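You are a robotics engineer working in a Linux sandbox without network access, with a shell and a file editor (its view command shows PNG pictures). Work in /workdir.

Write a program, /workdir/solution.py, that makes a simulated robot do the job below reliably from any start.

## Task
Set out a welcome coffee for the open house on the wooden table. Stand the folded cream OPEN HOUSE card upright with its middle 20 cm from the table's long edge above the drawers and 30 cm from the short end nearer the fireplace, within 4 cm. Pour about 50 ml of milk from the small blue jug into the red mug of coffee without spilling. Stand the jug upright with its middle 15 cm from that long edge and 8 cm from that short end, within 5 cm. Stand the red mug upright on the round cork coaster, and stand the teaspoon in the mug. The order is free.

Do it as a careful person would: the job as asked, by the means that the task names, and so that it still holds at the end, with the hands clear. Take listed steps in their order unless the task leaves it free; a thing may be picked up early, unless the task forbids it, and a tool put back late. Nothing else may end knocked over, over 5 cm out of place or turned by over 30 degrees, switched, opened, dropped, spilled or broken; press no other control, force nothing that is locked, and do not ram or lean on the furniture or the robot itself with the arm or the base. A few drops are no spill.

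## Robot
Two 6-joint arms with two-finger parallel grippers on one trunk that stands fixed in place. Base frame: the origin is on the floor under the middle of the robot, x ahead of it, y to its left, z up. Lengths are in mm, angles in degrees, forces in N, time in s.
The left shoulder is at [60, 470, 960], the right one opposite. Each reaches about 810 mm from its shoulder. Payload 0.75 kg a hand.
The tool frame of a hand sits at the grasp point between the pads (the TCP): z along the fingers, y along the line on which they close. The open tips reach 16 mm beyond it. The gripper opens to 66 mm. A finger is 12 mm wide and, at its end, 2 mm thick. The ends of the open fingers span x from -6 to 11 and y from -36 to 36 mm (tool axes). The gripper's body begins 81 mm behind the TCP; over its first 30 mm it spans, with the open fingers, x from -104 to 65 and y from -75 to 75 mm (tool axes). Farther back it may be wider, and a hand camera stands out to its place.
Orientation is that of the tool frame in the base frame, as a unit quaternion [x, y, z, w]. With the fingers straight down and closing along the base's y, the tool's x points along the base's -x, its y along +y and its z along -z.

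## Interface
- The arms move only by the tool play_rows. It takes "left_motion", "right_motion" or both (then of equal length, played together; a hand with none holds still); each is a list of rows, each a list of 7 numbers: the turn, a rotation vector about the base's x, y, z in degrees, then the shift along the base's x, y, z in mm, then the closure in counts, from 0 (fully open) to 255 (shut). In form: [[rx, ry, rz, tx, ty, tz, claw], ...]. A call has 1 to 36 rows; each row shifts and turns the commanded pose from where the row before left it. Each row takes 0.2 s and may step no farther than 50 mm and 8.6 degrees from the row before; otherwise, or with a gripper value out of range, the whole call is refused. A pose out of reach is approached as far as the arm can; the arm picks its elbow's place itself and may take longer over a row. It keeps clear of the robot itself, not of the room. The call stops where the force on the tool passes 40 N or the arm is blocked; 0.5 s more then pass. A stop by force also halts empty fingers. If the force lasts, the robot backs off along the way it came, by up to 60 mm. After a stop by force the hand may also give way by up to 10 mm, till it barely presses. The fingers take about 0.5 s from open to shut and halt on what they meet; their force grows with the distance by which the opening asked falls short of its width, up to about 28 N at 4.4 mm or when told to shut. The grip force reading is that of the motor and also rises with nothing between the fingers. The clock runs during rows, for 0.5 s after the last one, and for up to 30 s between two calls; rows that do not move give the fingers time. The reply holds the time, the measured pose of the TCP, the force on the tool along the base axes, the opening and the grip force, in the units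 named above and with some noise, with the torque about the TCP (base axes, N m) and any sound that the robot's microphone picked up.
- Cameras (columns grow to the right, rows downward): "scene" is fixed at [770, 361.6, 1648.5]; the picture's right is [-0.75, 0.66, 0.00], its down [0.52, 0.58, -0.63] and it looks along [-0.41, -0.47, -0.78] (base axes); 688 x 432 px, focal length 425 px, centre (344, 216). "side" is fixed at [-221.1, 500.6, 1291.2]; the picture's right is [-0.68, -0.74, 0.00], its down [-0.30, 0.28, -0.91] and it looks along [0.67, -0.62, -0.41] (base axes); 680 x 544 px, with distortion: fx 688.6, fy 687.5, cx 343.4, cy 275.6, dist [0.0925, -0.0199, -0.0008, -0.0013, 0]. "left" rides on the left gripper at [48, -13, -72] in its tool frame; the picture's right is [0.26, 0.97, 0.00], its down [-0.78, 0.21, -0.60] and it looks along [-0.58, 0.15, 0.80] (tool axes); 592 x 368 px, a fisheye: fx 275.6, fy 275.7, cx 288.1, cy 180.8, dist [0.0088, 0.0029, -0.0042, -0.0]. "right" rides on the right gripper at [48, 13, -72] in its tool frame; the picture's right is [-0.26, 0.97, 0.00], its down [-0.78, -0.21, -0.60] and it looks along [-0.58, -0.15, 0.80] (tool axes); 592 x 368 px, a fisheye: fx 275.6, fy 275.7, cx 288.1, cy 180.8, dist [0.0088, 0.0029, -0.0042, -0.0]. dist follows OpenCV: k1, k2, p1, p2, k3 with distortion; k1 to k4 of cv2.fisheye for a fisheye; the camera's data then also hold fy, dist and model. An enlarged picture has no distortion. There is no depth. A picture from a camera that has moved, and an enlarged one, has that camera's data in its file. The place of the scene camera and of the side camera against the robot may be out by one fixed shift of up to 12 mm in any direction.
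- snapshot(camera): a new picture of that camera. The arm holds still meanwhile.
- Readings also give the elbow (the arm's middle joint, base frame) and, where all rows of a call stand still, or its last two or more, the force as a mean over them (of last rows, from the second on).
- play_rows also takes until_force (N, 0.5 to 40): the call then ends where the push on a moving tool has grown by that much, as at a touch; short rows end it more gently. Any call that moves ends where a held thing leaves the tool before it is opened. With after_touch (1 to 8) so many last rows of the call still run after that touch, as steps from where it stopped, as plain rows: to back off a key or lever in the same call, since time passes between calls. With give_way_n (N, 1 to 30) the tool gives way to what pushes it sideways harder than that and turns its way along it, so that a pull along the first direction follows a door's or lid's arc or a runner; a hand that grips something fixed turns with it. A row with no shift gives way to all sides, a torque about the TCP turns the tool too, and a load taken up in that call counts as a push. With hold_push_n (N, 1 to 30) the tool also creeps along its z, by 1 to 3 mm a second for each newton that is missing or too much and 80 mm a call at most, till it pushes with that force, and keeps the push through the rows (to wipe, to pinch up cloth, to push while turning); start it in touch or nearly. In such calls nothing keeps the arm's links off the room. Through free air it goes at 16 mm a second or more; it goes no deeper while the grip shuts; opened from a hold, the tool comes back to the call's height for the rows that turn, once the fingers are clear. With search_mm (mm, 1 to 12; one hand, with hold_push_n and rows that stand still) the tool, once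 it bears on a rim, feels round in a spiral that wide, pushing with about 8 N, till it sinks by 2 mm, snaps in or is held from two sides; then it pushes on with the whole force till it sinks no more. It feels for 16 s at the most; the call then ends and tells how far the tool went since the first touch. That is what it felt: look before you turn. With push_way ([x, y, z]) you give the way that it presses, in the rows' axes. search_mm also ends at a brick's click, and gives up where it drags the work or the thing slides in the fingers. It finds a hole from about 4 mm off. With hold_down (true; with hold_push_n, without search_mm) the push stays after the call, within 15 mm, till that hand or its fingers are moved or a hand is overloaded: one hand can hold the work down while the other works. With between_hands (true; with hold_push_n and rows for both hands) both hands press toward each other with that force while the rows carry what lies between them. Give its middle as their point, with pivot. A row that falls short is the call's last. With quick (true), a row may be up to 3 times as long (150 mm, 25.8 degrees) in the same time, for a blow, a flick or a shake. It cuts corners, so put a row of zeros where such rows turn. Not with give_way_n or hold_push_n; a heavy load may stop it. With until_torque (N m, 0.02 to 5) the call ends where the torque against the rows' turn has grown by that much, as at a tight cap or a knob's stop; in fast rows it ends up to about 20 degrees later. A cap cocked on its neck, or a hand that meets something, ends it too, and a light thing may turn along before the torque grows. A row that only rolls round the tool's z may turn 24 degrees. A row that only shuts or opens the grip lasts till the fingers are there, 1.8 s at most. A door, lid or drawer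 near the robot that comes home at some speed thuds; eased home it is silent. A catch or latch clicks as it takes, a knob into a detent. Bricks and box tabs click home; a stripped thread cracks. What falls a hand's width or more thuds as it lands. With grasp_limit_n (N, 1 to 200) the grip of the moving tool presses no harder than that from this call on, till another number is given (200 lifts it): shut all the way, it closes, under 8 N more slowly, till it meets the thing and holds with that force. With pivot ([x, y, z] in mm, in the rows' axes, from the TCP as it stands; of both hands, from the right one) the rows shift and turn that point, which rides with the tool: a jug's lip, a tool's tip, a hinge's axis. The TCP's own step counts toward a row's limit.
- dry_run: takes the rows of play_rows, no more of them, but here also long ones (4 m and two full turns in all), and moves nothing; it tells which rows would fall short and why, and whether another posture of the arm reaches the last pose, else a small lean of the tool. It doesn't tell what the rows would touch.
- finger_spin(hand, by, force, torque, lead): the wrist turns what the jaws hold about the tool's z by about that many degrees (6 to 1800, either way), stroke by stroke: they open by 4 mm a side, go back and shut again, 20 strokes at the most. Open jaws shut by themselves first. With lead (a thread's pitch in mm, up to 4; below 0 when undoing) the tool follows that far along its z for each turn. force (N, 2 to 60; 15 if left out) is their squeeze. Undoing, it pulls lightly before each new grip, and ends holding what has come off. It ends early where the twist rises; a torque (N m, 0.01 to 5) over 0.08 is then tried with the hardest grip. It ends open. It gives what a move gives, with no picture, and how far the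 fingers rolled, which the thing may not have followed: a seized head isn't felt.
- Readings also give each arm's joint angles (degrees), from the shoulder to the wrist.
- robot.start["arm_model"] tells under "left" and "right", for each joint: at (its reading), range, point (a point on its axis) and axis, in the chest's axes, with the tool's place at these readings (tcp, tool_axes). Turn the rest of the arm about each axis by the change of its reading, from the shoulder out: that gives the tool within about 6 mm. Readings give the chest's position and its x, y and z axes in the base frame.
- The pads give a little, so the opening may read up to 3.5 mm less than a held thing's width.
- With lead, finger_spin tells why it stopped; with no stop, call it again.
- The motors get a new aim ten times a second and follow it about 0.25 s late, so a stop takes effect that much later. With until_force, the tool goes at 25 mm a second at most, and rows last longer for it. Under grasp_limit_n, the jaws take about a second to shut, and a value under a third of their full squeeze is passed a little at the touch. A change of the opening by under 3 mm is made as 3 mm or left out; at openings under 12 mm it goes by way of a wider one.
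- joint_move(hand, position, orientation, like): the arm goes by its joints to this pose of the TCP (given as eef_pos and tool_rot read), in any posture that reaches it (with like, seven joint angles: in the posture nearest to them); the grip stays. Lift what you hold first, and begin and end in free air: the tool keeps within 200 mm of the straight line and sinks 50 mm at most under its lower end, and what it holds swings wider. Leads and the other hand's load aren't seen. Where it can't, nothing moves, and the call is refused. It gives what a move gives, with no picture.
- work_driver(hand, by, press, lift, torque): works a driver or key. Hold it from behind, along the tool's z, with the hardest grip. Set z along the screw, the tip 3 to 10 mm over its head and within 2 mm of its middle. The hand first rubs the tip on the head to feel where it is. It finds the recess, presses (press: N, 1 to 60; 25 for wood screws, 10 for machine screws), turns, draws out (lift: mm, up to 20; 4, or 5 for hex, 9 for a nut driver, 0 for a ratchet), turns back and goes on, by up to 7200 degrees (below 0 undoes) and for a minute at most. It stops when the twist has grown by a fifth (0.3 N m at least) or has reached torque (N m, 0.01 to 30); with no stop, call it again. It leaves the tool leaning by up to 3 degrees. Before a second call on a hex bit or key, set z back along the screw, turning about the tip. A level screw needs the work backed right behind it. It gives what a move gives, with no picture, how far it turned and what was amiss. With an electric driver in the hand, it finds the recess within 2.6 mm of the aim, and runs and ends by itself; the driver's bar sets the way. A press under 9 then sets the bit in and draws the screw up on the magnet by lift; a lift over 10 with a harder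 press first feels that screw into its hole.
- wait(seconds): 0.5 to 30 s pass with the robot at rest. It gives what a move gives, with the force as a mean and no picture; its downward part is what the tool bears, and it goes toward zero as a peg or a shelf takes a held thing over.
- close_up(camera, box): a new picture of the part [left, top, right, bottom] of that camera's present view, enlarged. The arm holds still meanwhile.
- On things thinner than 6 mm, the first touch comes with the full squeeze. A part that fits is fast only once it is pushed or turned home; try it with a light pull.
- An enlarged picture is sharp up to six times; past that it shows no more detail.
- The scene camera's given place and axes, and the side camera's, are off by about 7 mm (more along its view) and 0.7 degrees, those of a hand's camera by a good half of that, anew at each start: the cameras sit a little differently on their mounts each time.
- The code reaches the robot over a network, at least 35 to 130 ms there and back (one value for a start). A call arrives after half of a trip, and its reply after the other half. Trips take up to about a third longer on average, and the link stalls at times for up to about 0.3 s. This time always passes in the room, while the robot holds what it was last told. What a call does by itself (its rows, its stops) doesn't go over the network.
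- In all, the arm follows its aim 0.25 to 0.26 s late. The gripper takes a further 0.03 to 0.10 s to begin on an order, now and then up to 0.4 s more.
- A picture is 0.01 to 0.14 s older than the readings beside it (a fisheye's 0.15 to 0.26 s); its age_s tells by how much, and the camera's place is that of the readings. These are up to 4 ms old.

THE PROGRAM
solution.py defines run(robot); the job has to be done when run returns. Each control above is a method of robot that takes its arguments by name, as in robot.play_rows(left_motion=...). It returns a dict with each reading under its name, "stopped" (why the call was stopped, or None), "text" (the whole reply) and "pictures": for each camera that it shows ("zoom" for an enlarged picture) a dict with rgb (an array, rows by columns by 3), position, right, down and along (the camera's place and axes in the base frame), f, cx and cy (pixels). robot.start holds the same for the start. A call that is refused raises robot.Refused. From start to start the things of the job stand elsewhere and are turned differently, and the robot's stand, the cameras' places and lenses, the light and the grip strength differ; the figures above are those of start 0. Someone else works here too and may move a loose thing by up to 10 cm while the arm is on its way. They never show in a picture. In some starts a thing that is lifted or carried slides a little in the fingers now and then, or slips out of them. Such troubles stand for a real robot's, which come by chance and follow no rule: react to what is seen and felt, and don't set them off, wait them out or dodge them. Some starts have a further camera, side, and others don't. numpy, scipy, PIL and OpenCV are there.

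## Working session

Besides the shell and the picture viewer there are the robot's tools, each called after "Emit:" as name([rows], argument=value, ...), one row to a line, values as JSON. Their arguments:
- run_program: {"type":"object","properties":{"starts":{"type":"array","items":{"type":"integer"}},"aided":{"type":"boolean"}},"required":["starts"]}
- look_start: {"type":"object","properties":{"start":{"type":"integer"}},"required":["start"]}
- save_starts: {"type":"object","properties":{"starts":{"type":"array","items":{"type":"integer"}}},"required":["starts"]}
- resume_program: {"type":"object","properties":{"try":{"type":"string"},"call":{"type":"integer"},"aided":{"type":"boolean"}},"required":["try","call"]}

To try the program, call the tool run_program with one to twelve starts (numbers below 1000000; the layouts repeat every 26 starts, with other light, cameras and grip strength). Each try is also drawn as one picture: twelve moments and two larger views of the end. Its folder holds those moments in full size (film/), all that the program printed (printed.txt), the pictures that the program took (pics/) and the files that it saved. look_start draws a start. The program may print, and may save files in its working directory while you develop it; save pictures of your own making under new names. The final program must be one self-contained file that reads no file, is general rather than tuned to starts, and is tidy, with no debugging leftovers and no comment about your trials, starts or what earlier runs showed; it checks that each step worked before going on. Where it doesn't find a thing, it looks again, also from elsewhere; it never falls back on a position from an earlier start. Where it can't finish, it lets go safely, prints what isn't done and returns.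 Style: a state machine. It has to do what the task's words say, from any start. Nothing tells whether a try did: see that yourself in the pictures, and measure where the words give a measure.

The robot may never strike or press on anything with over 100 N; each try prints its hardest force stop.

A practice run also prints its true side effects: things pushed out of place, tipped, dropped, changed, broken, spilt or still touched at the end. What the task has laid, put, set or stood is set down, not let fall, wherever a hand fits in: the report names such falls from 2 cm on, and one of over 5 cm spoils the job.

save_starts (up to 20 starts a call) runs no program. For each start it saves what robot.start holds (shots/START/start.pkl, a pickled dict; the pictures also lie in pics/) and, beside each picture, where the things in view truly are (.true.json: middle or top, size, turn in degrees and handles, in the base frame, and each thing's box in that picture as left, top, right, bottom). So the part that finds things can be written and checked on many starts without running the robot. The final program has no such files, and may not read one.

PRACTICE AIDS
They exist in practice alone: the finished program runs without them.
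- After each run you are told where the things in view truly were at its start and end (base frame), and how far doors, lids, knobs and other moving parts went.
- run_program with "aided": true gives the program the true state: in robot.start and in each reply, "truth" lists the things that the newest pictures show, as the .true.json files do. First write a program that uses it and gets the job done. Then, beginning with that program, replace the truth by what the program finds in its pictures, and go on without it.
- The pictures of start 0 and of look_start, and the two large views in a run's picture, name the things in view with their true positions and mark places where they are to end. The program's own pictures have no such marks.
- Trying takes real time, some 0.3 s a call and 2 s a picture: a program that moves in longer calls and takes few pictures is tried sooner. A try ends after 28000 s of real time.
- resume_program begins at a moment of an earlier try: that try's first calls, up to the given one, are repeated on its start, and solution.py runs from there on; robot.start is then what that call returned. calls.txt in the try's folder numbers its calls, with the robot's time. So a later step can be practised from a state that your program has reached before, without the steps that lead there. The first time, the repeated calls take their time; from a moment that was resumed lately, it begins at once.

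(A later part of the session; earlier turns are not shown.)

```bash
cd /workdir && cat src/90_job.py
```

```text
# ----------------------------------------------------------------------------
# The job: a state machine. Each state is a method that returns the next one.
# ----------------------------------------------------------------------------

# Goals: how far from the long edge and the short end; how far off a thing may be put, and be found afterwards.
Goal = collections.namedtuple("Goal", "measures leeway tolerance")
GOALS = {"card": Goal((200, 300), 22, 32), "jug": Goal((150, 80), 26, 38)}
# The point of a thing that counts as its middle; that of the jug lies a little toward its handle.
MIDDLES = {"card": (0, 0, 0), "jug": (9, 0, 0)}

MILK_ML = 50.0
ML_PER_MM = math.pi * MUG_BORE ** 2 / 1000
ML_PER_DEGREE = 4.0
FIRST_TILT, LAST_TILT = 40.0, 100.0

# The things in their best order, with what has to be found for each.
NEEDS = {"spoon": {"spoon", "mug"}, "card": {"card"}, "mug": {"mug", "coaster"}, "jug": {"jug", "mug"}}
MOST_TRIES = 7
# A plan that costs less than this is taken without looking for another.
EASY = 1.6


class Errand:
    """One thing being moved. `aim` makes its aim from where things are now."""

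    def __init__(self, name, thing, aim, arm, grip, move, way):
        self.name, self.thing, self.aim, self.arm, self.grip = name, thing, aim, arm, grip
        self.move, self.way = move, way
        self.replans = self.setbacks = 0

    @property
    def hold(self):
        """The hand's pose in the frame of the held thing."""
        return inv(self.thing.local)


class Milk:
    """How far the pouring has got. `gauged` is the steepest tilt that the known level accounts for."""

    def __init__(self):
        self.first_level = self.level = self.mug_at = self.side = self.hold = None
        self.tilt = self.steepest = self.gauged = 0.0
        self.lookouts = []

    @property
    def poured(self):
        return 0.0 if self.level is None else (self.level - self.first_level) * ML_PER_MM

    @property
    def enough(self):
        return self.poured > MILK_ML - 6


class Job:
    def __init__(self, robot):
        self.link = Link(robot)
        self.room = Room(self.link)
        self.errand, self.milk = None, Milk()
        self.tries, self.looks = collections.Counter(), collections.Counter()
        self.rests, self.views = {}, []
        self.checked = False

    def run(self):
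        state = self.survey
        while state:
            try:
                state = state()
            except Trouble as trouble:
                print(f"{state.__name__}: {trouble}")
                state = self.recover

    # What is done, and what is aimed at.

    def done(self, name):
        things = self.room.things
        if not NEEDS[name] <= things.keys() - self.room.missing or self.room.corner is None:
            return False
        thing = things[name]
        if name == "spoon":
            return thing.parent is things["mug"]
        if name == "mug":
            return length((thing.at - things["coaster"].at)[:2]) < 12
        off = length(self.room.measures(apply(thing.T, MIDDLES[name])) - GOALS[name].measures)
        return off < GOALS[name].tolerance and (name == "card" or self.milk.enough)

    def grips(self, name):
        if name == "mug":
            return mug_grips(self.milk.level or 0)
        return {"spoon": spoon_grips, "card": card_grips, "jug": jug_grips}[name]()

    def aim(self, name):
        if name == "spoon":
            return dipping(self.room)
        if name == "mug":
            return self.coaster_aim()
        if name == "card" or self.milk.enough or self.milk.steepest >= LAST_TILT:
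            return self.goal_aim(name)
        mug = self.room.things["mug"]
        costs = self.side_costs(mug.T) / 4
        if self.errand and self.milk.side is not None:
            costs = costs + np.abs(wrap(SIDES - self.milk.side)) / 60
        return pouring(mug.at, costs, then=self.goal_aim("jug"))

    def goal_aim(self, name):
        goal, poses, costs = GOALS[name], [], []
        offsets = np.vstack([np.zeros(3), circle(goal.leeway / 2, 0, 4), circle(goal.leeway, 0, 8)])
        for offset, yaw in itertools.product(offsets, range(0, 360, 15)):
            poses.append(standing(self.room.spot(*goal.measures) + offset - rot_z(yaw) @ MIDDLES[name], yaw, TABLE_Z))
            costs.append(0.6 * (length(offset) / goal.leeway) ** 2)
        return setting(self.room, name, poses, costs)

    def side_costs(self, mug):
        """What it costs to pour from each side of a mug in this pose."""
        leaning = bearing(self.room.things["spoon"].local[:3, 0]) if self.done("spoon") else 0
        beyond = self.room.beyond_free_area(np.array([tilted_jug(mug[:3, 3], side, 0)[:3, 3] for side in SIDES]))
        return beside_cost(SIDES - yaw_of(mug)) + beside_cost(SIDES - yaw_of(mug) - leaning) + beyond / 20

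    def coaster_aim(self):
        """The mug goes on the coaster turned so that the jug can get at it and past it."""
        room, yaws = self.room, np.arange(0, 360, 15)
        coaster, jug = room.things["coaster"], room.things.get("jug")
        poses = [standing(coaster.at, yaw, TABLE_Z + Disc.height) for yaw in yaws]
        costs = beside_cost(yaws - bearing(room.spot(*GOALS["jug"].measures) - coaster.at)) / 8
        if jug and not self.milk.enough:
            pour = pouring(poses[0][:3, 3], 0 * SIDES, then=None)
            for k, T in enumerate(poses):
                pour.costs = self.side_costs(T)
                costs[k] += 3 * min(prospects(room, jug.T[None], jug_grips(), pour)[0], 3)
        return setting(room, "mug", poses, costs - costs.min(), support=coaster)

    def aside_aim(self, name, onward=False, clear_of=None):
        """Some free spot near by: one from which the thing can go on to its goal, or one away from another thing."""
        room = self.room
        spots = [room.spot(u, v) for u, v in itertools.product(*(np.arange(55, end + 1, 35) for end in room.free_area))]
        poses = np.array([standing(spot, yaw, TABLE_Z) for spot in spots for yaw in range(0, 360, 30)])
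        costs = np.linalg.norm(poses[:, :2, 3] - room.things[name].at[:2], axis=1) / 400
        if onward:
            costs = costs + prospects(room, poses, self.grips(name), self.aim(name))
        if clear_of is not None:
            costs = costs + 3 * shortfall(np.linalg.norm(poses[:, :2, 3] - clear_of[:2], axis=1), 110, 220)
        return setting(room, name, poses, costs)

    def plan(self, name, aim, **options):
        """The cheapest errand that takes a thing to an aim: (cost, errand)."""
        thing, aim = self.room.things[name], functools.partial(aim, name, **options)
        cost, choice = plan_pick(self.room, thing, self.grips(name), aim())
        return cost, choice and Errand(name, thing, aim, *choice)

    def after(self, errand):
        """Suppose an errand to be done."""
        aim = errand.aim()
        return self.room.supposing(errand.name, aim.then.moves[0, -1] if aim.then else aim.moves[errand.move, -1])

    def plan_to_goal(self, name):
        """Take a thing to its goal, or to a stop from which that is easier: (cost of all stages, first errand)."""
        direct = self.plan(name, self.aim)
        if direct[0] < EASY or name == "spoon":
            return direct
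        cost, errand = self.plan(name, self.aside_aim, onward=True)
        if cost < direct[0]:
            with self.after(errand):
                cost += 0.3 + self.tries[name] + self.plan(name, self.aim)[0]
        return min(direct, (cost, errand), key=first)

    def next_errand(self, waiting):
        """Go on with the first waiting thing that can be moved. If that is hard, see whether it gets easier with
        another thing at its goal or set aside."""
        for name in waiting:
            best, at = self.plan_to_goal(name), self.room.things[name].at
            others = [other for other in ("mug", "jug", "card") if other != name and self.may_try(other)]
            helps = [(0.2, other, self.aim, {}) for other in others if other in waiting]
            helps += [(1.0 + self.tries[other], other, self.aside_aim, {"onward": True, "clear_of": at}) for other in others]
            for extra, other, aim, options in helps:
                if best[0] > EASY + extra:
                    cost, errand = self.plan(other, aim, **options)
                    if errand:
                        with self.after(errand):
                            best = min(best, (extra + max(0, cost - EASY) + self.plan_to_goal(name)[0], errand), key=first)
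            if best[0] < np.inf:
                return best[1]
        return None

    def may_try(self, name):
        return NEEDS[name] <= self.room.things.keys() and self.tries[name] < MOST_TRIES

    # Steps that several states share.

    def rest_arms(self):
        """Take the arms out of the way, the one that worked first."""
        for arm in sorted(self.link.arms, key=lambda arm: arm.hand.at[2]):
            if arm not in self.rests:
                self.rests[arm] = rest_posture(self.room, arm)
            if np.abs(arm.q - self.rests[arm]).max() > 8:
                travel(self.room, arm, self.rests[arm])

    def holds(self):
        least, most = self.errand.grip.widths
        return least <= self.errand.arm.opening <= most

    def watch(self):
        """Look at the held thing and all else, with the other hand too if it is posted by the mug."""
        arm = self.errand.arm
        self.room.observe([arm, arm.other] if self.milk.side is not None else [arm])
        if not self.holds():
            raise Trouble(f"the {self.errand.name} is no longer held")

    def read_level(self):
        """Measure the level in the mug; False if it is not to be seen."""
        milk = self.milk
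        rise = 6 + 2 * (milk.steepest - milk.gauged) * ML_PER_DEGREE / ML_PER_MM
        bounds = (35, 80) if milk.level is None else (milk.level - 1.5, milk.level + rise)
        level = self.room.level(self.errand.arm.other, *bounds)
        if level is not None:
            milk.first_level, milk.level, milk.gauged = milk.first_level or level, level, milk.steepest
        return level is not None

    # The states.

    def survey(self):
        """Find the things, and learn where the hands and cameras truly are by looking at them from several sides."""
        room = self.room
        room.search_table([room.masked("scene", room.lenses["scene"])])
        self.rest_arms()
        room.observe([])
        if room.missing:
            room.search_table([room.picture("scene")])
            room.observe([])
        self.rests.clear()
        for arm in self.link.arms:
            views, pictures = unlike_views(arm, room.middle + 20 * UP, 4), []
            for q in views[::-1]:
                travel(room, arm, q)
                pictures.append(room.picture(arm.name))
                if len(pictures) >= 3 and room.calibrate_mount(arm, pictures):
                    break
            for q in views:
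                travel(room, arm, q)
                self.views.append(room.observe([arm], doubt=10)[0])
            self.rest_arms()
        return self.inspect

    def inspect(self):
        """With the hands out of the way, see where everything is."""
        self.errand = self.milk.side = None
        self.rest_arms()
        self.room.observe([])
        return self.search if self.room.missing else self.choose

    def search(self):
        """Look for a missing thing from another side."""
        room = self.room
        name = min(room.missing)
        self.looks[name] += 1
        if self.looks[name] > 6:
            print(f"the {name} is not to be found")
            room.forget(name)
        else:
            where = room.things[name].at if name in room.things and self.looks[name] < 4 else room.middle
            self.look_from_elsewhere(where, self.looks[name])
            if name in room.missing:
                room.search_table([self.views[-1], room.picture("scene")])
                self.look_from_elsewhere(where, self.looks[name])
        for found in self.looks.keys() & room.sighted:
            del self.looks[found]
        return self.search if room.missing else self.choose

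    def look_from_elsewhere(self, where, turn):
        """Observe a place through the camera of the nearer arm, from one of several viewpoints."""
        arm = min(self.link.arms, key=lambda arm: length(arm.kinematics.shoulder - where))
        if np.abs(arm.other.q - self.rests[arm.other]).max() > 8:
            self.rest_arms()
        views = unlike_views(arm, where + 20 * UP, 4)
        if views:
            travel(self.room, arm, views[turn % len(views)])
        self.views.append(self.room.observe([arm])[0])

    def find_table(self):
        """Find the corner of the table from which the goals are measured."""
        room = self.room
        self.tries["table"] += 1
        if not room.things or self.tries["table"] > 3:
            print("the table's corner is not to be found")
            return self.finish
        pictures = self.views + [room.picture(name) for name in room.fixed]
        if not room.fix_corner(pictures, [goal.measures for goal in GOALS.values()]):
            for turn in range(3):
                self.look_from_elsewhere(room.middle + 90 * heading(120 * turn + 40 * self.tries["table"]), turn)
        return self.choose

    def choose(self):
        """Decide what to move next, and with which arm and grip."""
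        room = self.room
        self.rest_arms()
        if room.corner is None:
            return self.find_table
        waiting = [name for name in NEEDS if self.may_try(name) and not self.done(name)]
        if not waiting:
            return self.finish if self.checked else self.check
        self.errand, self.checked = self.next_errand(waiting), False
        if self.errand is None:
            print("no way is found to move the", " or the ".join(waiting))
            return self.finish
        self.tries[self.errand.name] += 1
        return self.post_lookout if self.errand.aim().then else self.approach

    def check(self):
        """Before ending, look from near by at whatever the fixed cameras have not confirmed."""
        self.checked = True
        self.room.missing |= self.room.things.keys() - self.room.sighted - {"coaster"}
        return self.search if self.room.missing else self.choose

    def post_lookout(self):
        """Put the free hand where its camera sees into the mug all through the pouring, and read the level."""
        room, errand, milk = self.room, self.errand, self.milk
        arm, held, aim = errand.arm, errand.grip.held, errand.aim()
        tilts, milk.side = aim.moves[errand.move], SIDES[errand.move]
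        _, (_, onward) = aim.then.plan(room, arm, errand.thing, errand.grip, tilts[0])
        hands = np.array([backed(errand.thing.T @ held, HOVER)] + [T @ held for T in (*errand.way, *tilts, *onward)])
        screens = [cloud for T in tilts[4:6] for cloud in pouring_screens(arm, T, held, room.things["mug"])]
        busy = swept(arm, [arm.q, *arm.solve(hands)])
        travel(room, arm.other, lookout(room, arm.other, busy, screens, milk.lookouts))
        milk.lookouts.append(bearing(arm.other.camera.at - room.things["mug"].at))
        room.observe([arm.other])
        if not self.read_level():
            raise Trouble("the level in the mug is not to be seen")
        return self.approach

    def approach(self):
        """Bring the open fingers round the thing, looking again at each stage."""
        room, errand = self.room, self.errand
        arm, thing, grip = errand.arm, errand.thing, errand.grip
        layout, sighted = room.layout(), False
        above = 4 * UP * (errand.name == "spoon")
        arm.set_fingers(grip.opening)
        travel(room, arm, arm.solve(backed(thing.T @ grip.T, HOVER)))
        for distance, speed in ((25, 60), (0, 30), (0, 15)):
            room.observe([arm])
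            sighted |= errand.name in room.sighted
            if room.missing or room.changed_since(layout, 14):
                print("things are not where they were")
                return self.withdraw
            aim = shifted(backed(thing.T @ grip.T, distance), above)
            if length((aim - arm.hand.T)[:3, 3]) > 1.5:
                arm.go([aim], speed, within=1.2)
        if not sighted:
            raise Trouble(f"the {errand.name} is not seen between the fingers")
        return self.grasp

    def grasp(self):
        errand = self.errand
        arm, thing, grip = errand.arm, errand.thing, errand.grip
        if errand.name == "spoon":
            press = min(1.5 + self.tries["spoon"], 5)
            arm.go([shifted(thing.T @ grip.T, -press * UP)], 15, learn=False)
        arm.set_fingers(0, grip.force)
        if not self.holds():
            arm.set_fingers(grip.opening, grip.force)
            raise Trouble(f"the fingers missed the {errand.name}")
        thing.place(thing.T @ grip.T @ inv(grip.held), arm.hand)
        arm.load = thing
        if errand.name == "spoon":
            thing.shape = HELD_SPOON
        return self.lift

    def lift(self):
        arm = self.errand.arm
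        arm.go([shifted(arm.hand.T, LIFT * UP)], 25, within=2)
        self.watch()
        return self.carry

    def carry(self):
        """Take the held thing to where its move begins; plan anew if it slips or something is moved meanwhile."""
        room, errand = self.room, self.errand
        arm, thing, aim = errand.arm, errand.thing, errand.aim()
        errand.replans += 1
        _, choice = aim.plan(room, arm, thing, errand.grip._replace(held=errand.hold), thing.T)
        if choice is None or errand.replans > 8:
            raise Trouble(f"there is no way on for the {errand.name}")
        errand.move, way = choice
        layout = room.layout()
        for leg in (way[:2], way[2:]) if aim.level else [None]:
            if leg:
                arm.go([T @ errand.hold for T in leg], 60, within=2)
            else:
                rise = TABLE_Z + 70 - thing.cloud[:, 2].min()
                if rise > 0 and arm.leeway(shifted(arm.hand.T, rise * UP)) > 0:
                    arm.go([shifted(arm.hand.T, rise * UP)], 80)
                travel(room, arm, arm.solve(aim.moves[errand.move, 0] @ errand.hold))
            self.watch()
            if room.changed_since(layout, 9):
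                return self.carry
        if aim.then:
            self.milk.mug_at, self.milk.side, self.milk.hold = room.things["mug"].at, SIDES[errand.move], errand.hold
            return self.pour
        return self.lower

    def pour(self):
        """Tilt the jug one step further, as far as the level in the mug allows, and let the milk run."""
        errand, milk = self.errand, self.milk
        if milk.tilt:
            tilt = milk.steepest + np.clip(0.85 * (MILK_ML - milk.poured) / ML_PER_DEGREE, 1, 5)
        else:
            tilt = max(FIRST_TILT, milk.steepest - 5)
        tilts = [t for t in TILTS if milk.tilt <= t < tilt] + [tilt]
        milk.tilt, milk.steepest = tilt, max(milk.steepest, tilt)
        errand.arm.go([tilted_jug(milk.mug_at, milk.side, t) @ errand.hold for t in tilts], 25, within=2)
        self.link.call("wait", seconds=2)
        self.watch()
        milk.steepest = max(milk.steepest, lean(errand.thing.T) - 1)
        if milk.steepest > milk.gauged:
            errand.replans = 0
            if not self.read_level():
                return self.straighten
        mug_moved = length(self.room.things["mug"].at - milk.mug_at) > 7
        return self.straighten if milk.poured > MILK_ML - 2.5 or milk.steepest >= LAST_TILT or mug_moved else self.pour

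    def straighten(self):
        """Tilt the jug back, and see how much is in the mug."""
        errand, milk = self.errand, self.milk
        poses = [tilted_jug(milk.mug_at, milk.side, t) for t in TILTS[::-1] if t < milk.tilt]
        way = [T @ errand.hold for T in poses]
        if errand.arm.straight([errand.arm.hand.T, *way], leeway=0) is None:
            way = [T @ milk.hold for T in poses]
        errand.arm.go(way, 35, within=2)
        milk.tilt = 0.0
        self.watch()
        if not self.read_level() and not milk.enough:
            raise Trouble("the level in the mug is not to be seen")
        return self.carry

    def lower(self):
        """Lower the held thing until it rests."""
        errand = self.errand
        *above, end = errand.aim().moves[errand.move]
        errand.arm.go([above[0] @ errand.hold], 30, within=1.5)
        errand.arm.go([T @ errand.hold for T in (*above[1:], shifted(end, 6 * UP))], 45, within=1.5)
        for press in (2, 4, 6):
            errand.arm.go([shifted(end, -press * UP) @ errand.hold], 15, learn=False)
            self.watch()
            if errand.thing.at[2] < end[2, 3] + 3:
                break
        return self.release

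    def release(self):
        """Open the fingers, and expect the thing right under where it was held."""
        room, errand = self.room, self.errand
        errand.arm.set_fingers(errand.grip.opening, errand.grip.force)
        errand.arm.load, self.milk.tilt = None, 0.0
        if self.is_spoon_over_mug():
            room.dip(bearing((inv(room.things["mug"].T) @ errand.thing.T)[:3, 0]), 31)
        else:
            room.stand(errand.name, errand.thing.T)
        room.missing.add(errand.name)
        return self.withdraw

    def is_spoon_over_mug(self):
        if self.errand.name != "spoon":
            return False
        return length((apply(self.errand.thing.T, Spoon.tip) - self.room.things["mug"].at)[:2]) < MUG_BORE + 3

    def withdraw(self):
        """Draw the hand back along its fingers, and look at what it leaves."""
        arm = self.errand.arm
        for distance in (HOVER, HOVER / 2):
            if arm.straight([arm.hand.T, backed(arm.hand.T, distance)], leeway=-3) is not None:
                arm.go([backed(arm.hand.T, distance)], 40)
                break
        self.room.observe([arm])
        return self.inspect

    def recover(self):
        """After trouble, get the hand empty by the safest means that is left."""
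        errand = self.errand
        if errand is None:
            self.tries["looking"] += 1
            return self.inspect if self.tries["looking"] < 4 else self.report
        errand.setbacks += 1
        if errand.arm.load is None:
            return self.withdraw if errand.setbacks < 3 else self.inspect
        if errand.setbacks > 7:
            return self.report
        if not self.holds() or errand.setbacks > 5 or self.is_spoon_over_mug() and errand.thing.at[2] < TABLE_Z + 50:
            return self.release
        errand.aim, errand.replans = functools.partial(self.aside_aim, errand.name), 0
        if errand.setbacks > 3:
            return self.sink
        return self.straighten if self.milk.tilt else self.carry

    def sink(self):
        """The last resort with a held thing: straight down with it."""
        arm = self.errand.arm
        arm.go([shifted(arm.hand.T, (TABLE_Z - 1 - self.errand.thing.cloud[:, 2].min()) * UP)], 20, learn=False)
        return self.release

    def finish(self):
        self.errand = None
        self.rest_arms()
        return self.report

    def report(self):
        """Say what isn't done."""
        wants = {"card": "the card does not stand at its place", "mug": "the mug does not stand on the coaster",
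                 "spoon": "the spoon does not stand in the mug", "jug": "the jug has not poured and gone to its place"}
        undone = [want for name, want in wants.items() if not self.done(name)]
        print("Not done: " + "; ".join(undone) if undone else "The coffee is set out", f"({self.milk.poured:.0f} ml of milk)")


def run(robot):
    Job(robot).run()
```

```bash
cd /workdir && cat dev/hooks.py dev/show.sh dev/replay.py; ls runs/020_start54 | head -20
```

```text
# ======================= development hooks (never in the final program) =======================
import pickle, time, traceback, os
np.set_printoptions(precision=1, suppress=True, linewidth=220)
NAMES={'jug':'milk jug','mug':'mug','card':'open house sign','coaster':'coaster','spoon':'teaspoon'}
class H: n=0; t=0.0; truth={}; log=None; calls=[]; job=None; dumps=True; record=True; out='.'; cpu=0; stop=None
def say(*a):
    if H.log is None: H.log=open(H.out+'/log.txt','w')
    print('[%3d %5.0f]'%(H.n,H.t),*a,file=H.log,flush=True)
def true_pose(n,t):
    c=np.array(t['centre']); y=t['yaw']
    if n=='mug': c=c-18.6*heading(y)
    if n=='jug': c=c-18.9*heading(y)
    if n=='spoon': c=c+48*heading(y); y+=180
    return standing(c,y,t['foot_top_z'][0])
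def draw(pic,things,mask=True):
    im=np.clip(pic.rgb[:,:,::-1],0,255).astype(np.uint8).copy()
    if mask: im[pic.free<0.5]=im[pic.free<0.5]*0.85+[25,0,25]
    for t in things:
        for k,p,n in t.outline(pic.eye):
            u=np.round(pic.project(p)).astype(int); ok=(u>=0).all(1)&(u[:,0]<im.shape[1])&(u[:,1]<im.shape[0])
            im[u[ok,1],u[ok,0]]=(0,255,0)
    return im
def dump(pics,things,tag=''):
    if not H.dumps or not pics: return
    ims=[draw(p,things) for p in pics]; h=max(i.shape[0] for i in ims)
    cv2.imwrite(H.out+'/v%03d%s.jpg'%(H.n,tag),np.hstack([np.pad(i,((0,h-i.shape[0]),(0,0),(0,0))) for i in ims]))
def errs(room):
    out=''
    for n,t in room.things.items():
        if NAMES[n] in H.truth and t.parent is room.table:
            T=true_pose(n,H.truth[NAMES[n]]); out+=' %s(%.0f %.0f %.0f)'%(n[:3],*(t.at-T[:3,3])[:2],wrap((t.yaw-bearing(T[:3,0]))*360/max(t.shape.turns,1))*t.shape.turns/360)
    return out
def _pack(reply):
    r={k:v for k,v in reply.items() if k!='pictures'}
    r['pictures']={c:{**d,'rgb':cv2.imencode('.png',np.asarray(d['rgb'],np.uint8),[cv2.IMWRITE_PNG_COMPRESSION,1])[1]} for c,d in (reply.get('pictures') or {}).items()}
    return r
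def _rec(x):
    with open('calls.pkl','ab') as f: pickle.dump(x,f)
class _Spy:
    def __init__(s,robot):
        s._r=robot; s.start=robot.start; s.Refused=robot.Refused
        if H.record: _rec(('start',{},_pack(robot.start)))
        s._see(robot.start)
    def _see(s,reply):
        H.t=reply.get('t',H.t)
        for t in reply.get('truth') or []:
            if 'centre' in t: H.truth[t['name']]=t
    def __getattr__(s,control):
        def call(**a):
            try: reply=getattr(s._r,control)(**a)
            except s.Refused as e:
                H.record and _rec((control,a,str(e))); say('REFUSED',control,e); raise
            H.n+=1; s._see(reply)
            if H.record: _rec((control,a,_pack(reply)))
            extra=[k for k in reply if 'sound' in k or 'heard' in k]
            if reply.get('stopped') or extra or 'out of reach' in reply['text']: say('REPLY',control,reply.get('stopped'),[(k,reply[k]) for k in extra],reply['text'][:200] if 'out of reach' in reply['text'] else '')
            return reply
        return call
def _wrap(owner,name):
    old=getattr(owner,name) if owner is not None else globals()[name]
    def deco(f):
        @functools.wraps(old)
        def new(*a,**k): return f(old,*a,**k)
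        if owner is None: globals()[name]=new
        else: setattr(owner,name,new)
    return deco
def _state(old,job):
    e=job.errand; say('==',old.__name__,e.name if e else '','cpu %.0f'%(time.process_time()-H.cpu))
    try: return old(job)
    except Trouble as t: say('TROUBLE',t); raise
for _n in 'survey inspect search find_table choose check post_lookout approach grasp lift carry pour straighten lower release withdraw recover sink finish report'.split():
    if hasattr(Job,_n): _wrap(Job,_n)(_state)
@_wrap(None,'adjust')
def _(old,belief,pictures,things,*a,**k):
    cov,shares=old(belief,pictures,things,*a,**k); H.shares=dict(zip(things,shares)); return cov,shares
@_wrap(Room,'fit')
def _(old,room,pictures):
    cov,v=old(room,pictures)
    say('  fit',' '.join('%s%s:%s'%(n[:3],{True:'+',False:'!',None:'?'}[v[n]],','.join('%.1f/%.1f'%tuple(x) for x in H.shares[room.things[n]].sum(0))) for n in v)); return cov,v
@_wrap(Room,'observe')
def _(old,room,arms,*a,**k):
    before={n:t.local for n,t in room.things.items()}
    pics=old(room,arms,*a,**k); dump(pics,room.things.values())
    held=''.join(' HELD %s slid %s lean %.1f low %.1f w %.1f'%(n,twist_between(before[n],t.local),lean(t.T),t.cloud[:,2].min()-TABLE_Z,arm.opening) for n,t in room.things.items() for arm in room.arms if t.parent is arm.hand)
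    say('  obs',''.join(a.name[0] for a in arms),errs(room),'hand',*[a.hand.value for a in arms],held,'missing %s'%room.missing if room.missing else ''); return pics
@_wrap(Room,'seek')
def _(old,room,name,pictures):
    t=room.things[name]; T=t.T; s0=sum(agreement(p,t,np.zeros((1,6)))[0] for p in pictures); r=old(room,name,pictures)
    say('  seek',name,r,'%.2f -> %.2f'%(s0,sum(agreement(p,t,np.zeros((1,6)))[0] for p in pictures)),twist_between(T,t.T)); return r
@_wrap(Room,'seek_spoon_in_mug')
def _(old,room,pictures):
    old(room,pictures); s=room.things.get('spoon')
    if s is not None and s.shape is DIPPED_SPOON:
        say('  dipped turn %.0f slope %.0f'%(bearing(s.local[:3,0]),90-lean(s.local)),np.array([100*agreement(p,s,np.zeros((1,6)),slack=1.5)[0] for p in pictures]),'spoon' in room.sighted)
@_wrap(Room,'calibrate_mount')
def _(old,room,arm,pictures):
    r=old(room,arm,pictures); say('  mount',arm.name,r,arm.camera.value,list(H.shares.values())[0][...,0].ravel()); return r
@_wrap(None,'find_corner')
def _(old,pictures,inside,blockers):
    t0=time.process_time(); score,T=old(pictures,inside,blockers); out=''
    if T is not None:
        out='at %s yaw %.1f'%(T[:2,3],yaw_of(T))
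        c=H.job.room.things.get('coaster')
        if c: out+=' coaster at %s'%(apply(inv(T),c.at)[:2]*[1,-1])
    say('  corner %.2f'%score,out,'%d pictures %.0f s'%(len(pictures),time.process_time()-t0)); return score,T
@_wrap(None,'waterline')
def _(old,picture,mug,blockers):
    s=old(picture,mug,blockers); H.lev.append((picture,s)); return s
@_wrap(Room,'level')
def _(old,room,arm,low,high):
    H.lev=[]; level=None
    try: level=old(room,arm,low,high); return level
    finally:
        say('  level',level and round(level,2),'in %.1f..%.1f'%(low,high),' '.join('%.1f:%.2f'%(LEVELS[s.argmax()],s.max()) for p,s in H.lev),'tilt %.1f'%H.job.milk.tilt); dump([p for p,s in H.lev],[],'lev')
@_wrap(Job,'next_errand')
def _(old,job,waiting):
    t0=time.process_time(); e=old(job,waiting)
    if e: say('  errand',e.name,e.arm.name,e.aim.func.__name__,'hand lean %.0f'%(180-lean(e.grip.T)),'at',e.grip.T[:3,3],'leeway %.0f'%e.arm.leeway(e.thing.T@e.grip.T),'move',e.move,'%.0f s'%(time.process_time()-t0))
    return e
@_wrap(Job,'__init__')
def _(old,job,robot):
    H.job=job; old(job,robot)
@_wrap(Arm,'set_fingers')
def _(old,arm,*a,**k):
    old(arm,*a,**k); say('  fingers',a,'->',arm.opening)
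@_wrap(Arm,'go')
def _(old,arm,poses,*a,**k):
    n=H.n; old(arm,poses,*a,**k); say('  go %d calls, off'%(H.n-n),twist_between(poses[-1],arm.hand.T),'lead',arm.lead[:,1:3].T.ravel())
@_wrap(None,'run')
def _(old,robot):
    H.cpu=time.process_time()
    try: old(_Spy(robot))
    except Exception as e:
        if type(e).__name__!='Halt': say('CRASH',traceback.format_exc())
        raise
    finally:
        job=H.job
        if job and job.room.corner is not None:
            say('END poured %.1f'%job.milk.poured,' '.join('%s%s'%(n,job.room.measures(t.at)) for n,t in job.room.things.items()))
#!/bin/bash
# show.sh dir from to : compact log
awk -v a=${2:-0} -v b=${3:-99999} '{n=substr($0,2)+0; if(n>=a&&n<=b)print}' /workdir/runs/$1/log.txt | grep -v "${4:-^$}" | sed 's/ hand \(\[[^]]*\] *\)*/ /; s/ lead \[[^]]*\]//; s/  */ /g; s/\[ /[/g; s/ \]/]/g' | cut -c1-210
"""replay a recorded try offline: replay(dir, stop) -> module with H.job; solution = current src (+hooks) or the run's own"""
import pickle, types, sys, glob, os, cv2, numpy as np
class Halt(Exception): pass
class Refused(Exception): pass
def unpack(r):
    r=dict(r); r['pictures']={c:{**d,'rgb':cv2.imdecode(d['rgb'],1)} for c,d in r['pictures'].items()}; return r
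def load_calls(d):
    out=[]
    with open(d+'/calls.pkl','rb') as f:
        while True:
            try: out.append(pickle.load(f))
            except EOFError: return out[0] if isinstance(out[0],list) else out
class Fake:
    Refused=Refused
    def __init__(s,calls,stop): s.calls=calls; s.k=0; s.stop=stop; s.start=unpack(calls[0][2])
    def __getattr__(s,control):
        def call(**a):
            if s.k+1>=len(s.calls) or s.stop is not None and s.k>=s.stop: raise Halt('stop at %d'%s.k)
            c,args,reply=s.calls[s.k+1]
            if c!=control or args.get('camera')!=a.get('camera'): raise Halt('diverged at %d: %s %s, recorded %s %s'%(s.k+1,control,a.get('camera'),c,args.get('camera')))
            s.k+=1
            if isinstance(reply,str): raise Refused(reply)
            return unpack(reply)
        return call
def module(d=None):
    src=open(d+'/solution.py').read() if d else ''.join(open(f).read() for f in sorted(glob.glob('/workdir/src/*.py')))+open('/workdir/dev/hooks.py').read()
    m=types.ModuleType('sol'); sys.modules['sol']=m; os.makedirs('/tmp/rp',exist_ok=True); name='/tmp/rp/sol%d.py'%os.getpid(); open(name,'w').write(src); exec(compile(src,name,'exec'),m.__dict__); return m
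def replay(d,stop=None,own=True,dumps=False,prepare=None):
    m=module(d if own else None); m.H.record=False; m.H.dumps=dumps; m.H.out='/tmp/rp'
    m.fake=Fake(load_calls(d),stop)
    if prepare: prepare(m)
    try: m.run(m.fake)
    except Halt as e: print(e); m.tb=e.__traceback__
    return m
def frames(m):
    tb=m.tb; out={}
    while tb: out[tb.tb_frame.f_code.co_name]=tb.tb_frame.f_locals; tb=tb.tb_next
    return out
calls.pkl
calls.txt
film
film.png
log.txt
pics
printed.txt
solution.py
v006.jpg
v017.jpg
v022.jpg
v027.jpg
v032.jpg
v047.jpg
v052.jpg
v057.jpg
v063.jpg
v066.jpg
v074.jpg
v086.jpg
```

```bash
cd /workdir && grep -n -E "^\[.*(STATE|errand|Trouble)|: the|things are|no way" runs/020_start54/log.txt | head -5; wc -l runs/020_start54/log.txt; dev/show.sh runs/020_start54 0 200 'xxx' | cut -c1-220 | head -120
```

```text
30:[ 68   117]   errand spoon left aim hand lean 20 at [95.9  0.  17.8] leeway 14 move 0 0 s
71:[128   223]   errand mug left aim hand lean 0 at [-9.6 35.9 90. ] leeway 41 move 2 2 s
121:[194   295]   errand card right aim hand lean 28 at [-4.7  0.  49.6] leeway 18 move 3 0 s
244 runs/020_start54/log.txtawk: fatal: cannot open file `/workdir/runs/runs/020_start54/log.txt' for reading: No such file or directory
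```

```bash
cd /workdir && dev/show.sh 020_start54 190 400 'xxx'; cat runs/020_start54/printed.txt
```

```text
[191 291] fit car+:0.0/0.0,1.9/2.0 coa+:1.3/1.7 jug+:2.0/2.3,2.7/3.0 mug+:2.0/2.7,2.4/2.8,1.9/2.1
[191 291] dipped turn -0 slope 34 [33.3 81.8 42.5] True
[191 291] obs l car(-0 4 -0) coa(-1 3 0) jug(0 4 -0) mug(-0 4 0) 
[191 291] == inspect mug cpu 44
[194 295] fit car+:0.0/0.0,1.9/2.0 coa+:1.1/1.5 jug+:1.8/2.0,1.9/2.0 mug+:1.4/2.0,1.6/2.0,1.8/2.0
[194 295] dipped turn -0 slope 34 [80.8 35.5] True
[194 295] obs car(-0 4 -0) coa(-1 4 0) jug(0 4 -0) mug(-0 4 0) 
[194 295] == choose cpu 44
[194 295] errand card right aim lean 28 at [-4.7 0. 49.6] leeway 18 move 3 0 s
[194 295] == approach card cpu 45
[195 298] fingers (40,) -> 40.1
[200 303] fit car+:0.5/0.8,2.5/2.9 coa+:1.2/1.7 jug+:1.9/2.2,1.3/1.7 mug+:1.3/1.7,1.2/1.2,1.8/2.0
[200 303] dipped turn -52 slope 31 [0. 93.3 33.3] True
[200 303] obs r car(-0 4 -0) coa(-1 3 0) jug(0 4 0) mug(-0 4 0) 
[203 309] go 3 calls, off [-0.1 0. 0.1 0.1 0.4 0.4]
[207 310] fit car+:0.5/0.8,2.3/2.7 coa+:0.8/1.2 jug+:1.7/2.0,1.0/1.8 mug+:0.9/1.2,1.0/1.0,1.2/1.3
[207 310] dipped turn -56 slope 28 [0. 94.7 0.3] True
[207 310] obs r car(-1 4 -0) coa(-1 4 0) jug(0 4 0) mug(0 4 0) 
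[212 318] go 5 calls, off [-0.3 -0.1 0.3 -0.2 -0.1 0.7]
[216 319] fit car+:0.7/0.8,1.9/2.4 coa+:0.6/0.9 jug+:1.7/2.0,1.0/1.6 mug+:0.7/1.1,1.1/1.1,1.0/1.1
[216 319] dipped turn -56 slope 28 [0. 95.1 0.] True
[216 319] obs r car(-1 4 -0) coa(-1 4 0) jug(0 4 0) mug(0 4 -0) 
[216 319] == grasp card cpu 46
[217 323] fingers (0, 7) -> 18.0
[217 323] == lift card cpu 46
[221 328] go 4 calls, off [0.1 0.1 0. -0.1 0.5 0.3]
[225 330] fit car+:0.4/0.6,2.0/2.4 coa+:1.1/1.5 jug+:1.7/1.9,1.8/1.9 mug+:1.0/1.5,1.0/1.2,1.1/1.3
[225 330] dipped turn -50 slope 34 [0. 92.6 0.] True
[225 330] obs r coa(-1 4 0) jug(0 4 0) mug(0 4 0) HELD card slid [0.3 0. 0.9 -0.1 1.5 -0.7] lean 0.8 low 20.5 w 18.0 
[225 330] == carry card cpu 47
[230 338] go 5 calls, off [0.1 0. -0.1 -0.6 0.6 1.3]
[234 339] fit car+:0.6/0.6,2.0/2.4 coa+:0.7/1.0 jug+:1.7/2.0,1.0/2.0 mug+:1.2/1.7,1.4/1.6,1.9/2.0
[234 339] dipped turn -56 slope 28 [0. 98. 18.5] True
[234 339] obs r coa(-1 4 0) jug(0 4 -0) mug(-0 4 0) HELD card slid [-0.1 -0.2 -0. -0.3 0. 0.1] lean 0.6 low 22.8 w 18.0 
[237 344] go 3 calls, off [0.1 0.1 0.2 -1.3 0.4 0.1]
[241 346] fit car+:0.6/0.6,1.8/2.4 coa+:1.5/1.9 jug+:1.5/1.8,1.4/1.5 mug+:1.8/2.3,1.8/2.3,1.9/2.0
[241 346] dipped turn -56 slope 28 [11.1 98.1 18.5] True
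[241 346] obs r coa(-1 3 0) jug(0 4 0) mug(-0 4 0) HELD card slid [-1. 0.7 -0.1 -0.7 -0.1 0.4] lean 1.0 low 19.5 w 18.0 
[241 346] == lower card cpu 48
[244 350] go 3 calls, off [-0. -0. -0.1 -0.2 0.1 0.6]
[248 356] go 4 calls, off [0.2 0. -0.1 -0.6 0.3 -0.]
[249 358] go 1 calls, off [0.4 -0.2 -0.1 0.3 1.2 2.]
[253 359] fit car+:0.6/0.6,1.9/2.4 coa+:1.5/1.9 jug+:1.3/1.7,1.0/1.1 mug+:1.8/2.3,1.6/2.0,1.9/2.0
[253 359] dipped turn -56 slope 28 [10.5 97.4 18.] True
[253 359] obs r coa(-1 3 0) jug(0 4 0) mug(-0 4 0) HELD card slid [-0.9 -5.1 0.1 -3.2 0.3 0.8] lean 5.3 low -5.3 w 17.8 
[253 359] == release card cpu 49
[254 362] REPLY play_rows None [('heard', 'thud')] 
[254 362] fingers (40, 7) -> 39.8
[254 362] == withdraw card cpu 49
[255 364] go 1 calls, off [-0. 0.1 -0.3 -1.6 0.5 3.3]
[259 366] fit car!:0.0/0.9,0.0/2.9 coa+:1.5/2.0 jug+:1.7/1.8,1.9/2.0 mug+:2.0/2.5,1.9/2.7,1.9/2.0
[261 366] seek card True 0.00 -> 0.23 [0. 0. 54.7 -132. 116. -0.]
[263 366] fit car!:0.0/0.0,0.4/2.3 coa+:1.5/2.0 jug+:1.9/2.0,1.9/2.0 mug+:1.9/2.5,1.9/2.7,1.8/2.0
[263 366] dipped turn -56 slope 28 [10.9 97. 19.1] True
[263 366] obs r car(-3 2 -1) coa(-1 3 0) jug(0 4 -0) mug(-0 4 0) missing {'card'}
[263 366] == inspect card cpu 51
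[266 373] fit car!:0.0/0.0,0.0/2.0 coa+:1.1/1.5 jug+:1.6/1.8,1.9/2.0 mug+:1.5/2.0,1.6/2.0,1.8/2.0
[268 373] seek card True -0.00 -> 0.22 [0. -0. -6.7 -92. 56. -0.]
[270 373] fit car!:0.0/0.0,0.3/2.0 coa+:1.1/1.5 jug+:1.9/2.0,1.9/2.0 mug+:1.4/2.0,1.6/2.0,1.8/2.0
[270 373] dipped turn -50 slope 34 [92.5 22.4] True
[270 373] obs car(-3 2 -1) coa(-1 4 0) jug(0 4 -0) mug(-0 4 0) missing {'card'}
[270 373] == search cpu 53
[276 388] fit car!:0.0/0.7,0.0/2.9 coa+:1.3/1.8 jug+:2.6/2.9,2.9/3.0 mug+:1.9/2.4,1.6/2.0,1.8/2.0
[278 388] seek card True -0.00 -> 0.26 [0. -0. 41.7 -140. 120. -0.]
[280 388] fit car!:0.0/0.0,0.4/2.0 coa+:1.3/1.8 jug+:2.7/3.0,2.9/3.0 mug+:1.8/2.4,1.6/2.0,1.8/2.0
[280 388] dipped turn -50 slope 34 [0. 93.3 22.2] True
[280 388] obs l car(-3 2 -1) coa(-1 3 0) jug(-0 4 -0) mug(-0 4 0) missing {'card'}
[286 395] fit car!:0.0/0.0,0.6/2.2 coa+:1.3/1.8 jug+:2.7/3.0,2.9/3.0 mug+:1.8/2.4,1.6/2.0,1.8/2.0
[288 395] seek card True 0.37 -> 0.42 [0. -0. -3. -80. -80. 0.]
[290 395] fit car!:0.0/0.0,0.7/3.0 coa+:1.3/1.8 jug+:2.6/3.0,2.9/3.0 mug+:1.8/2.4,1.6/2.0,1.9/2.0
[290 395] dipped turn -50 slope 34 [0. 92. 22.4] True
[290 395] obs l car(121 436 -4) coa(-1 3 0) jug(-0 4 -0) mug(-0 4 0) missing {'card'}
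[290 395] == search cpu 58
[297 417] fit car!:0.0/0.8,0.4/2.4 coa+:1.3/2.2 jug+:2.6/3.0,1.9/2.0 mug+:2.1/3.0,2.4/3.0,2.9/3.0
[299 417] seek card True 0.20 -> 0.24 [-0. -0. -2.9 4. 4. 0.]
[301 417] fit car!:0.0/0.8,0.4/2.4 coa+:1.4/2.2 jug+:2.6/3.0,1.9/2.0 mug+:2.1/3.0,2.4/3.0,2.8/3.0
[301 417] dipped turn -0 slope 34 [58.1 80.8 40.9] True
[301 417] obs l car(121 436 -4) coa(-1 3 0) jug(0 4 -0) mug(-0 4 0) missing {'card'}
[307 424] fit car!:0.0/1.0,0.4/1.3 coa+:1.3/2.2 jug+:2.6/3.0,1.9/2.0 mug+:2.1/3.0,2.4/3.0,2.9/3.0
[309 424] seek card True 0.13 -> 0.21 [0. -0. 87.3 72. -84. 0.]
[311 424] fit car!:0.4/2.0,0.0/1.1 coa+:1.3/2.2 jug+:2.7/3.0,1.9/2.0 mug+:2.1/3.0,2.3/3.0,2.9/3.0
[311 424] dipped turn -2 slope 34 [54.8 75.2 43.8] True
[311 424] obs l car(169 304 -4) coa(-1 3 0) jug(-0 4 -0) mug(-0 4 0) missing {'card'}
[311 424] == search cpu 64
[316 430] fit car!:0.0/0.8,0.4/2.3 coa+:1.1/1.9 jug+:1.8/2.0,1.9/2.0 mug+:2.0/3.0,2.2/3.0,2.9/3.0
[318 430] seek card True 0.12 -> 0.21 [0. -0. 99.2 56. -68. 0.]
[320 430] fit car!:0.2/1.8,0.1/1.0 coa+:1.2/1.9 jug+:1.9/2.0,1.9/2.0 mug+:1.9/3.0,2.2/3.0,2.8/3.0
[320 430] dipped turn -2 slope 34 [66.6 76.5 43.5] True
[320 430] obs l car(169 304 -4) coa(-1 3 0) jug(-0 4 -0) mug(-0 4 0) missing {'card'}
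[326 437] fit car!:0.0/0.8,0.4/2.3 coa+:1.2/1.9 jug+:1.8/2.0,1.9/2.0 mug+:1.9/3.0,2.3/3.0,2.9/3.0
[328 437] seek card True 0.13 -> 0.21 [0. -0. 99.2 56. -68. 0.]
[330 437] fit car!:0.2/1.8,0.1/1.0 coa+:1.2/1.9 jug+:1.9/2.0,1.9/2.0 mug+:1.9/3.0,2.2/3.0,2.8/3.0
[330 437] dipped turn -2 slope 34 [68.9 76.6 43.3] True
[330 437] obs l car(169 304 -4) coa(-1 3 0) jug(-0 4 -0) mug(-0 4 0) missing {'card'}
[330 437] == search cpu 69
[337 458] fit car!:0.0/0.0,0.5/2.4 coa+:1.4/1.9 jug+:2.2/2.4,1.9/2.0 mug+:2.0/2.8,2.2/2.7,2.3/3.0
[339 458] seek card True 0.24 -> 0.26 [-0. 0. 99.2 52. -72. 0.]
[341 458] fit car!:0.3/2.4,0.0/1.5 coa+:1.3/1.9 jug+:2.3/2.4,2.0/2.0 mug+:1.9/2.8,2.2/2.7,2.3/3.0
[341 458] dipped turn 0 slope 34 [79.7 84.4 30.9] True
[341 458] obs l car(169 304 -4) coa(-1 3 0) jug(-0 4 -0) mug(-0 4 0) missing {'card'}
[347 465] fit car!:0.0/0.0,0.4/2.4 coa+:1.4/1.9 jug+:2.2/2.4,1.9/2.0 mug+:2.0/2.8,2.2/2.7,2.3/3.0
[349 465] seek card True 0.24 -> 0.25 [-0. 0. 99.2 52. -72. 0.]
[351 465] fit car!:0.3/2.4,0.0/1.5 coa+:1.3/1.9 jug+:2.3/2.4,2.0/2.0 mug+:2.0/2.8,2.2/2.7,2.3/3.0
[351 465] dipped turn 0 slope 34 [80.9 84. 30.3] True
[351 465] obs l car(169 304 2) coa(-1 3 0) jug(-0 4 -0) mug(-0 4 0) missing {'card'}
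[351 465] == search cpu 75
[356 472] fit car!:0.1/0.4,0.5/1.7 coa+:1.2/1.7 jug+:1.8/2.0,1.9/2.0 mug+:1.8/2.7,2.3/2.8,2.7/3.0
[358 472] seek card True 0.25 -> 0.28 [-0. 0. 99.3 52. -72. -0.]
[360 472] fit car!:0.6/2.4,0.0/1.0 coa+:1.1/1.7 jug+:1.9/2.0,2.0/2.0 mug+:1.8/2.7,2.3/2.8,2.7/3.0
[360 472] dipped turn 0 slope 34 [64.6 81.3 34.] True
[360 472] obs l car(169 304 2) coa(-1 3 0) jug(-0 4 -0) mug(-0 4 0) missing {'card'}
[366 479] fit car!:0.1/0.4,0.5/1.7 coa+:1.2/1.7 jug+:1.8/2.0,1.9/2.0 mug+:1.9/2.8,2.3/2.8,2.6/3.0
[368 479] seek card True 0.24 -> 0.28 [-0. 0. 99.3 52. -72. -0.]
[370 479] fit car!:0.6/2.4,0.0/1.0 coa+:1.1/1.7 jug+:1.9/2.0,2.0/2.0 mug+:1.8/2.8,2.3/2.8,2.6/3.0
[370 479] dipped turn 0 slope 34 [65.2 81.1 33.9] True
[370 479] obs l car(169 304 -4) coa(-1 3 0) jug(-0 4 -0) mug(-0 4 0) missing {'card'}
[370 479] == search cpu 81
[376 500] fit car!:0.2/1.0,0.5/2.4 coa+:1.1/1.7 jug+:2.3/2.6,2.5/3.0 mug+:1.8/2.8,2.4/2.9,2.6/3.0
[378 500] seek card True 0.24 -> 0.27 [-0. 0. 81.4 64. -88. 0.]
[380 500] fit car!:0.4/2.8,0.0/1.6 coa+:1.1/1.7 jug+:2.3/2.6,2.5/3.0 mug+:1.7/2.8,2.4/2.9,2.5/3.0
[380 500] dipped turn -2 slope 34 [72.9 74.5 31.1] True
[380 500] obs l car(169 304 -4) coa(-1 3 0) jug(0 4 -0) mug(-0 4 0) missing {'card'}
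[386 507] fit car!:0.2/1.0,0.5/2.4 coa+:1.1/1.7 jug+:2.3/2.6,2.5/3.0 mug+:1.7/2.7,2.4/2.9,2.5/3.0
[388 507] seek card True 0.24 -> 0.28 [-0. 0. 81.3 64. -88. 0.]
[390 507] fit car!:0.4/2.8,0.0/1.7 coa+:1.1/1.7 jug+:2.3/2.6,2.5/3.0 mug+:1.7/2.7,2.3/2.9,2.5/3.0
[390 507] dipped turn -2 slope 34 [75.3 74.9 31.5] True
[390 507] obs l car(169 308 -4) coa(-1 3 0) jug(0 4 -0) mug(-0 4 0) missing {'card'}
[390 507] == search cpu 87
[390 507] == choose cpu 87
[391 518] == finish cpu 90
[391 518] == report cpu 90
[391 518] END poured 0.0 coaster[179.7 96.2] jug[79.7 215.8] mug[180.9 96.4] spoon[177.9 106.4]
the card is not to be found
no way is found to move the jug
Not done: the card does not stand at its place; the jug has not poured and gone to its place (0 ml of milk)
```

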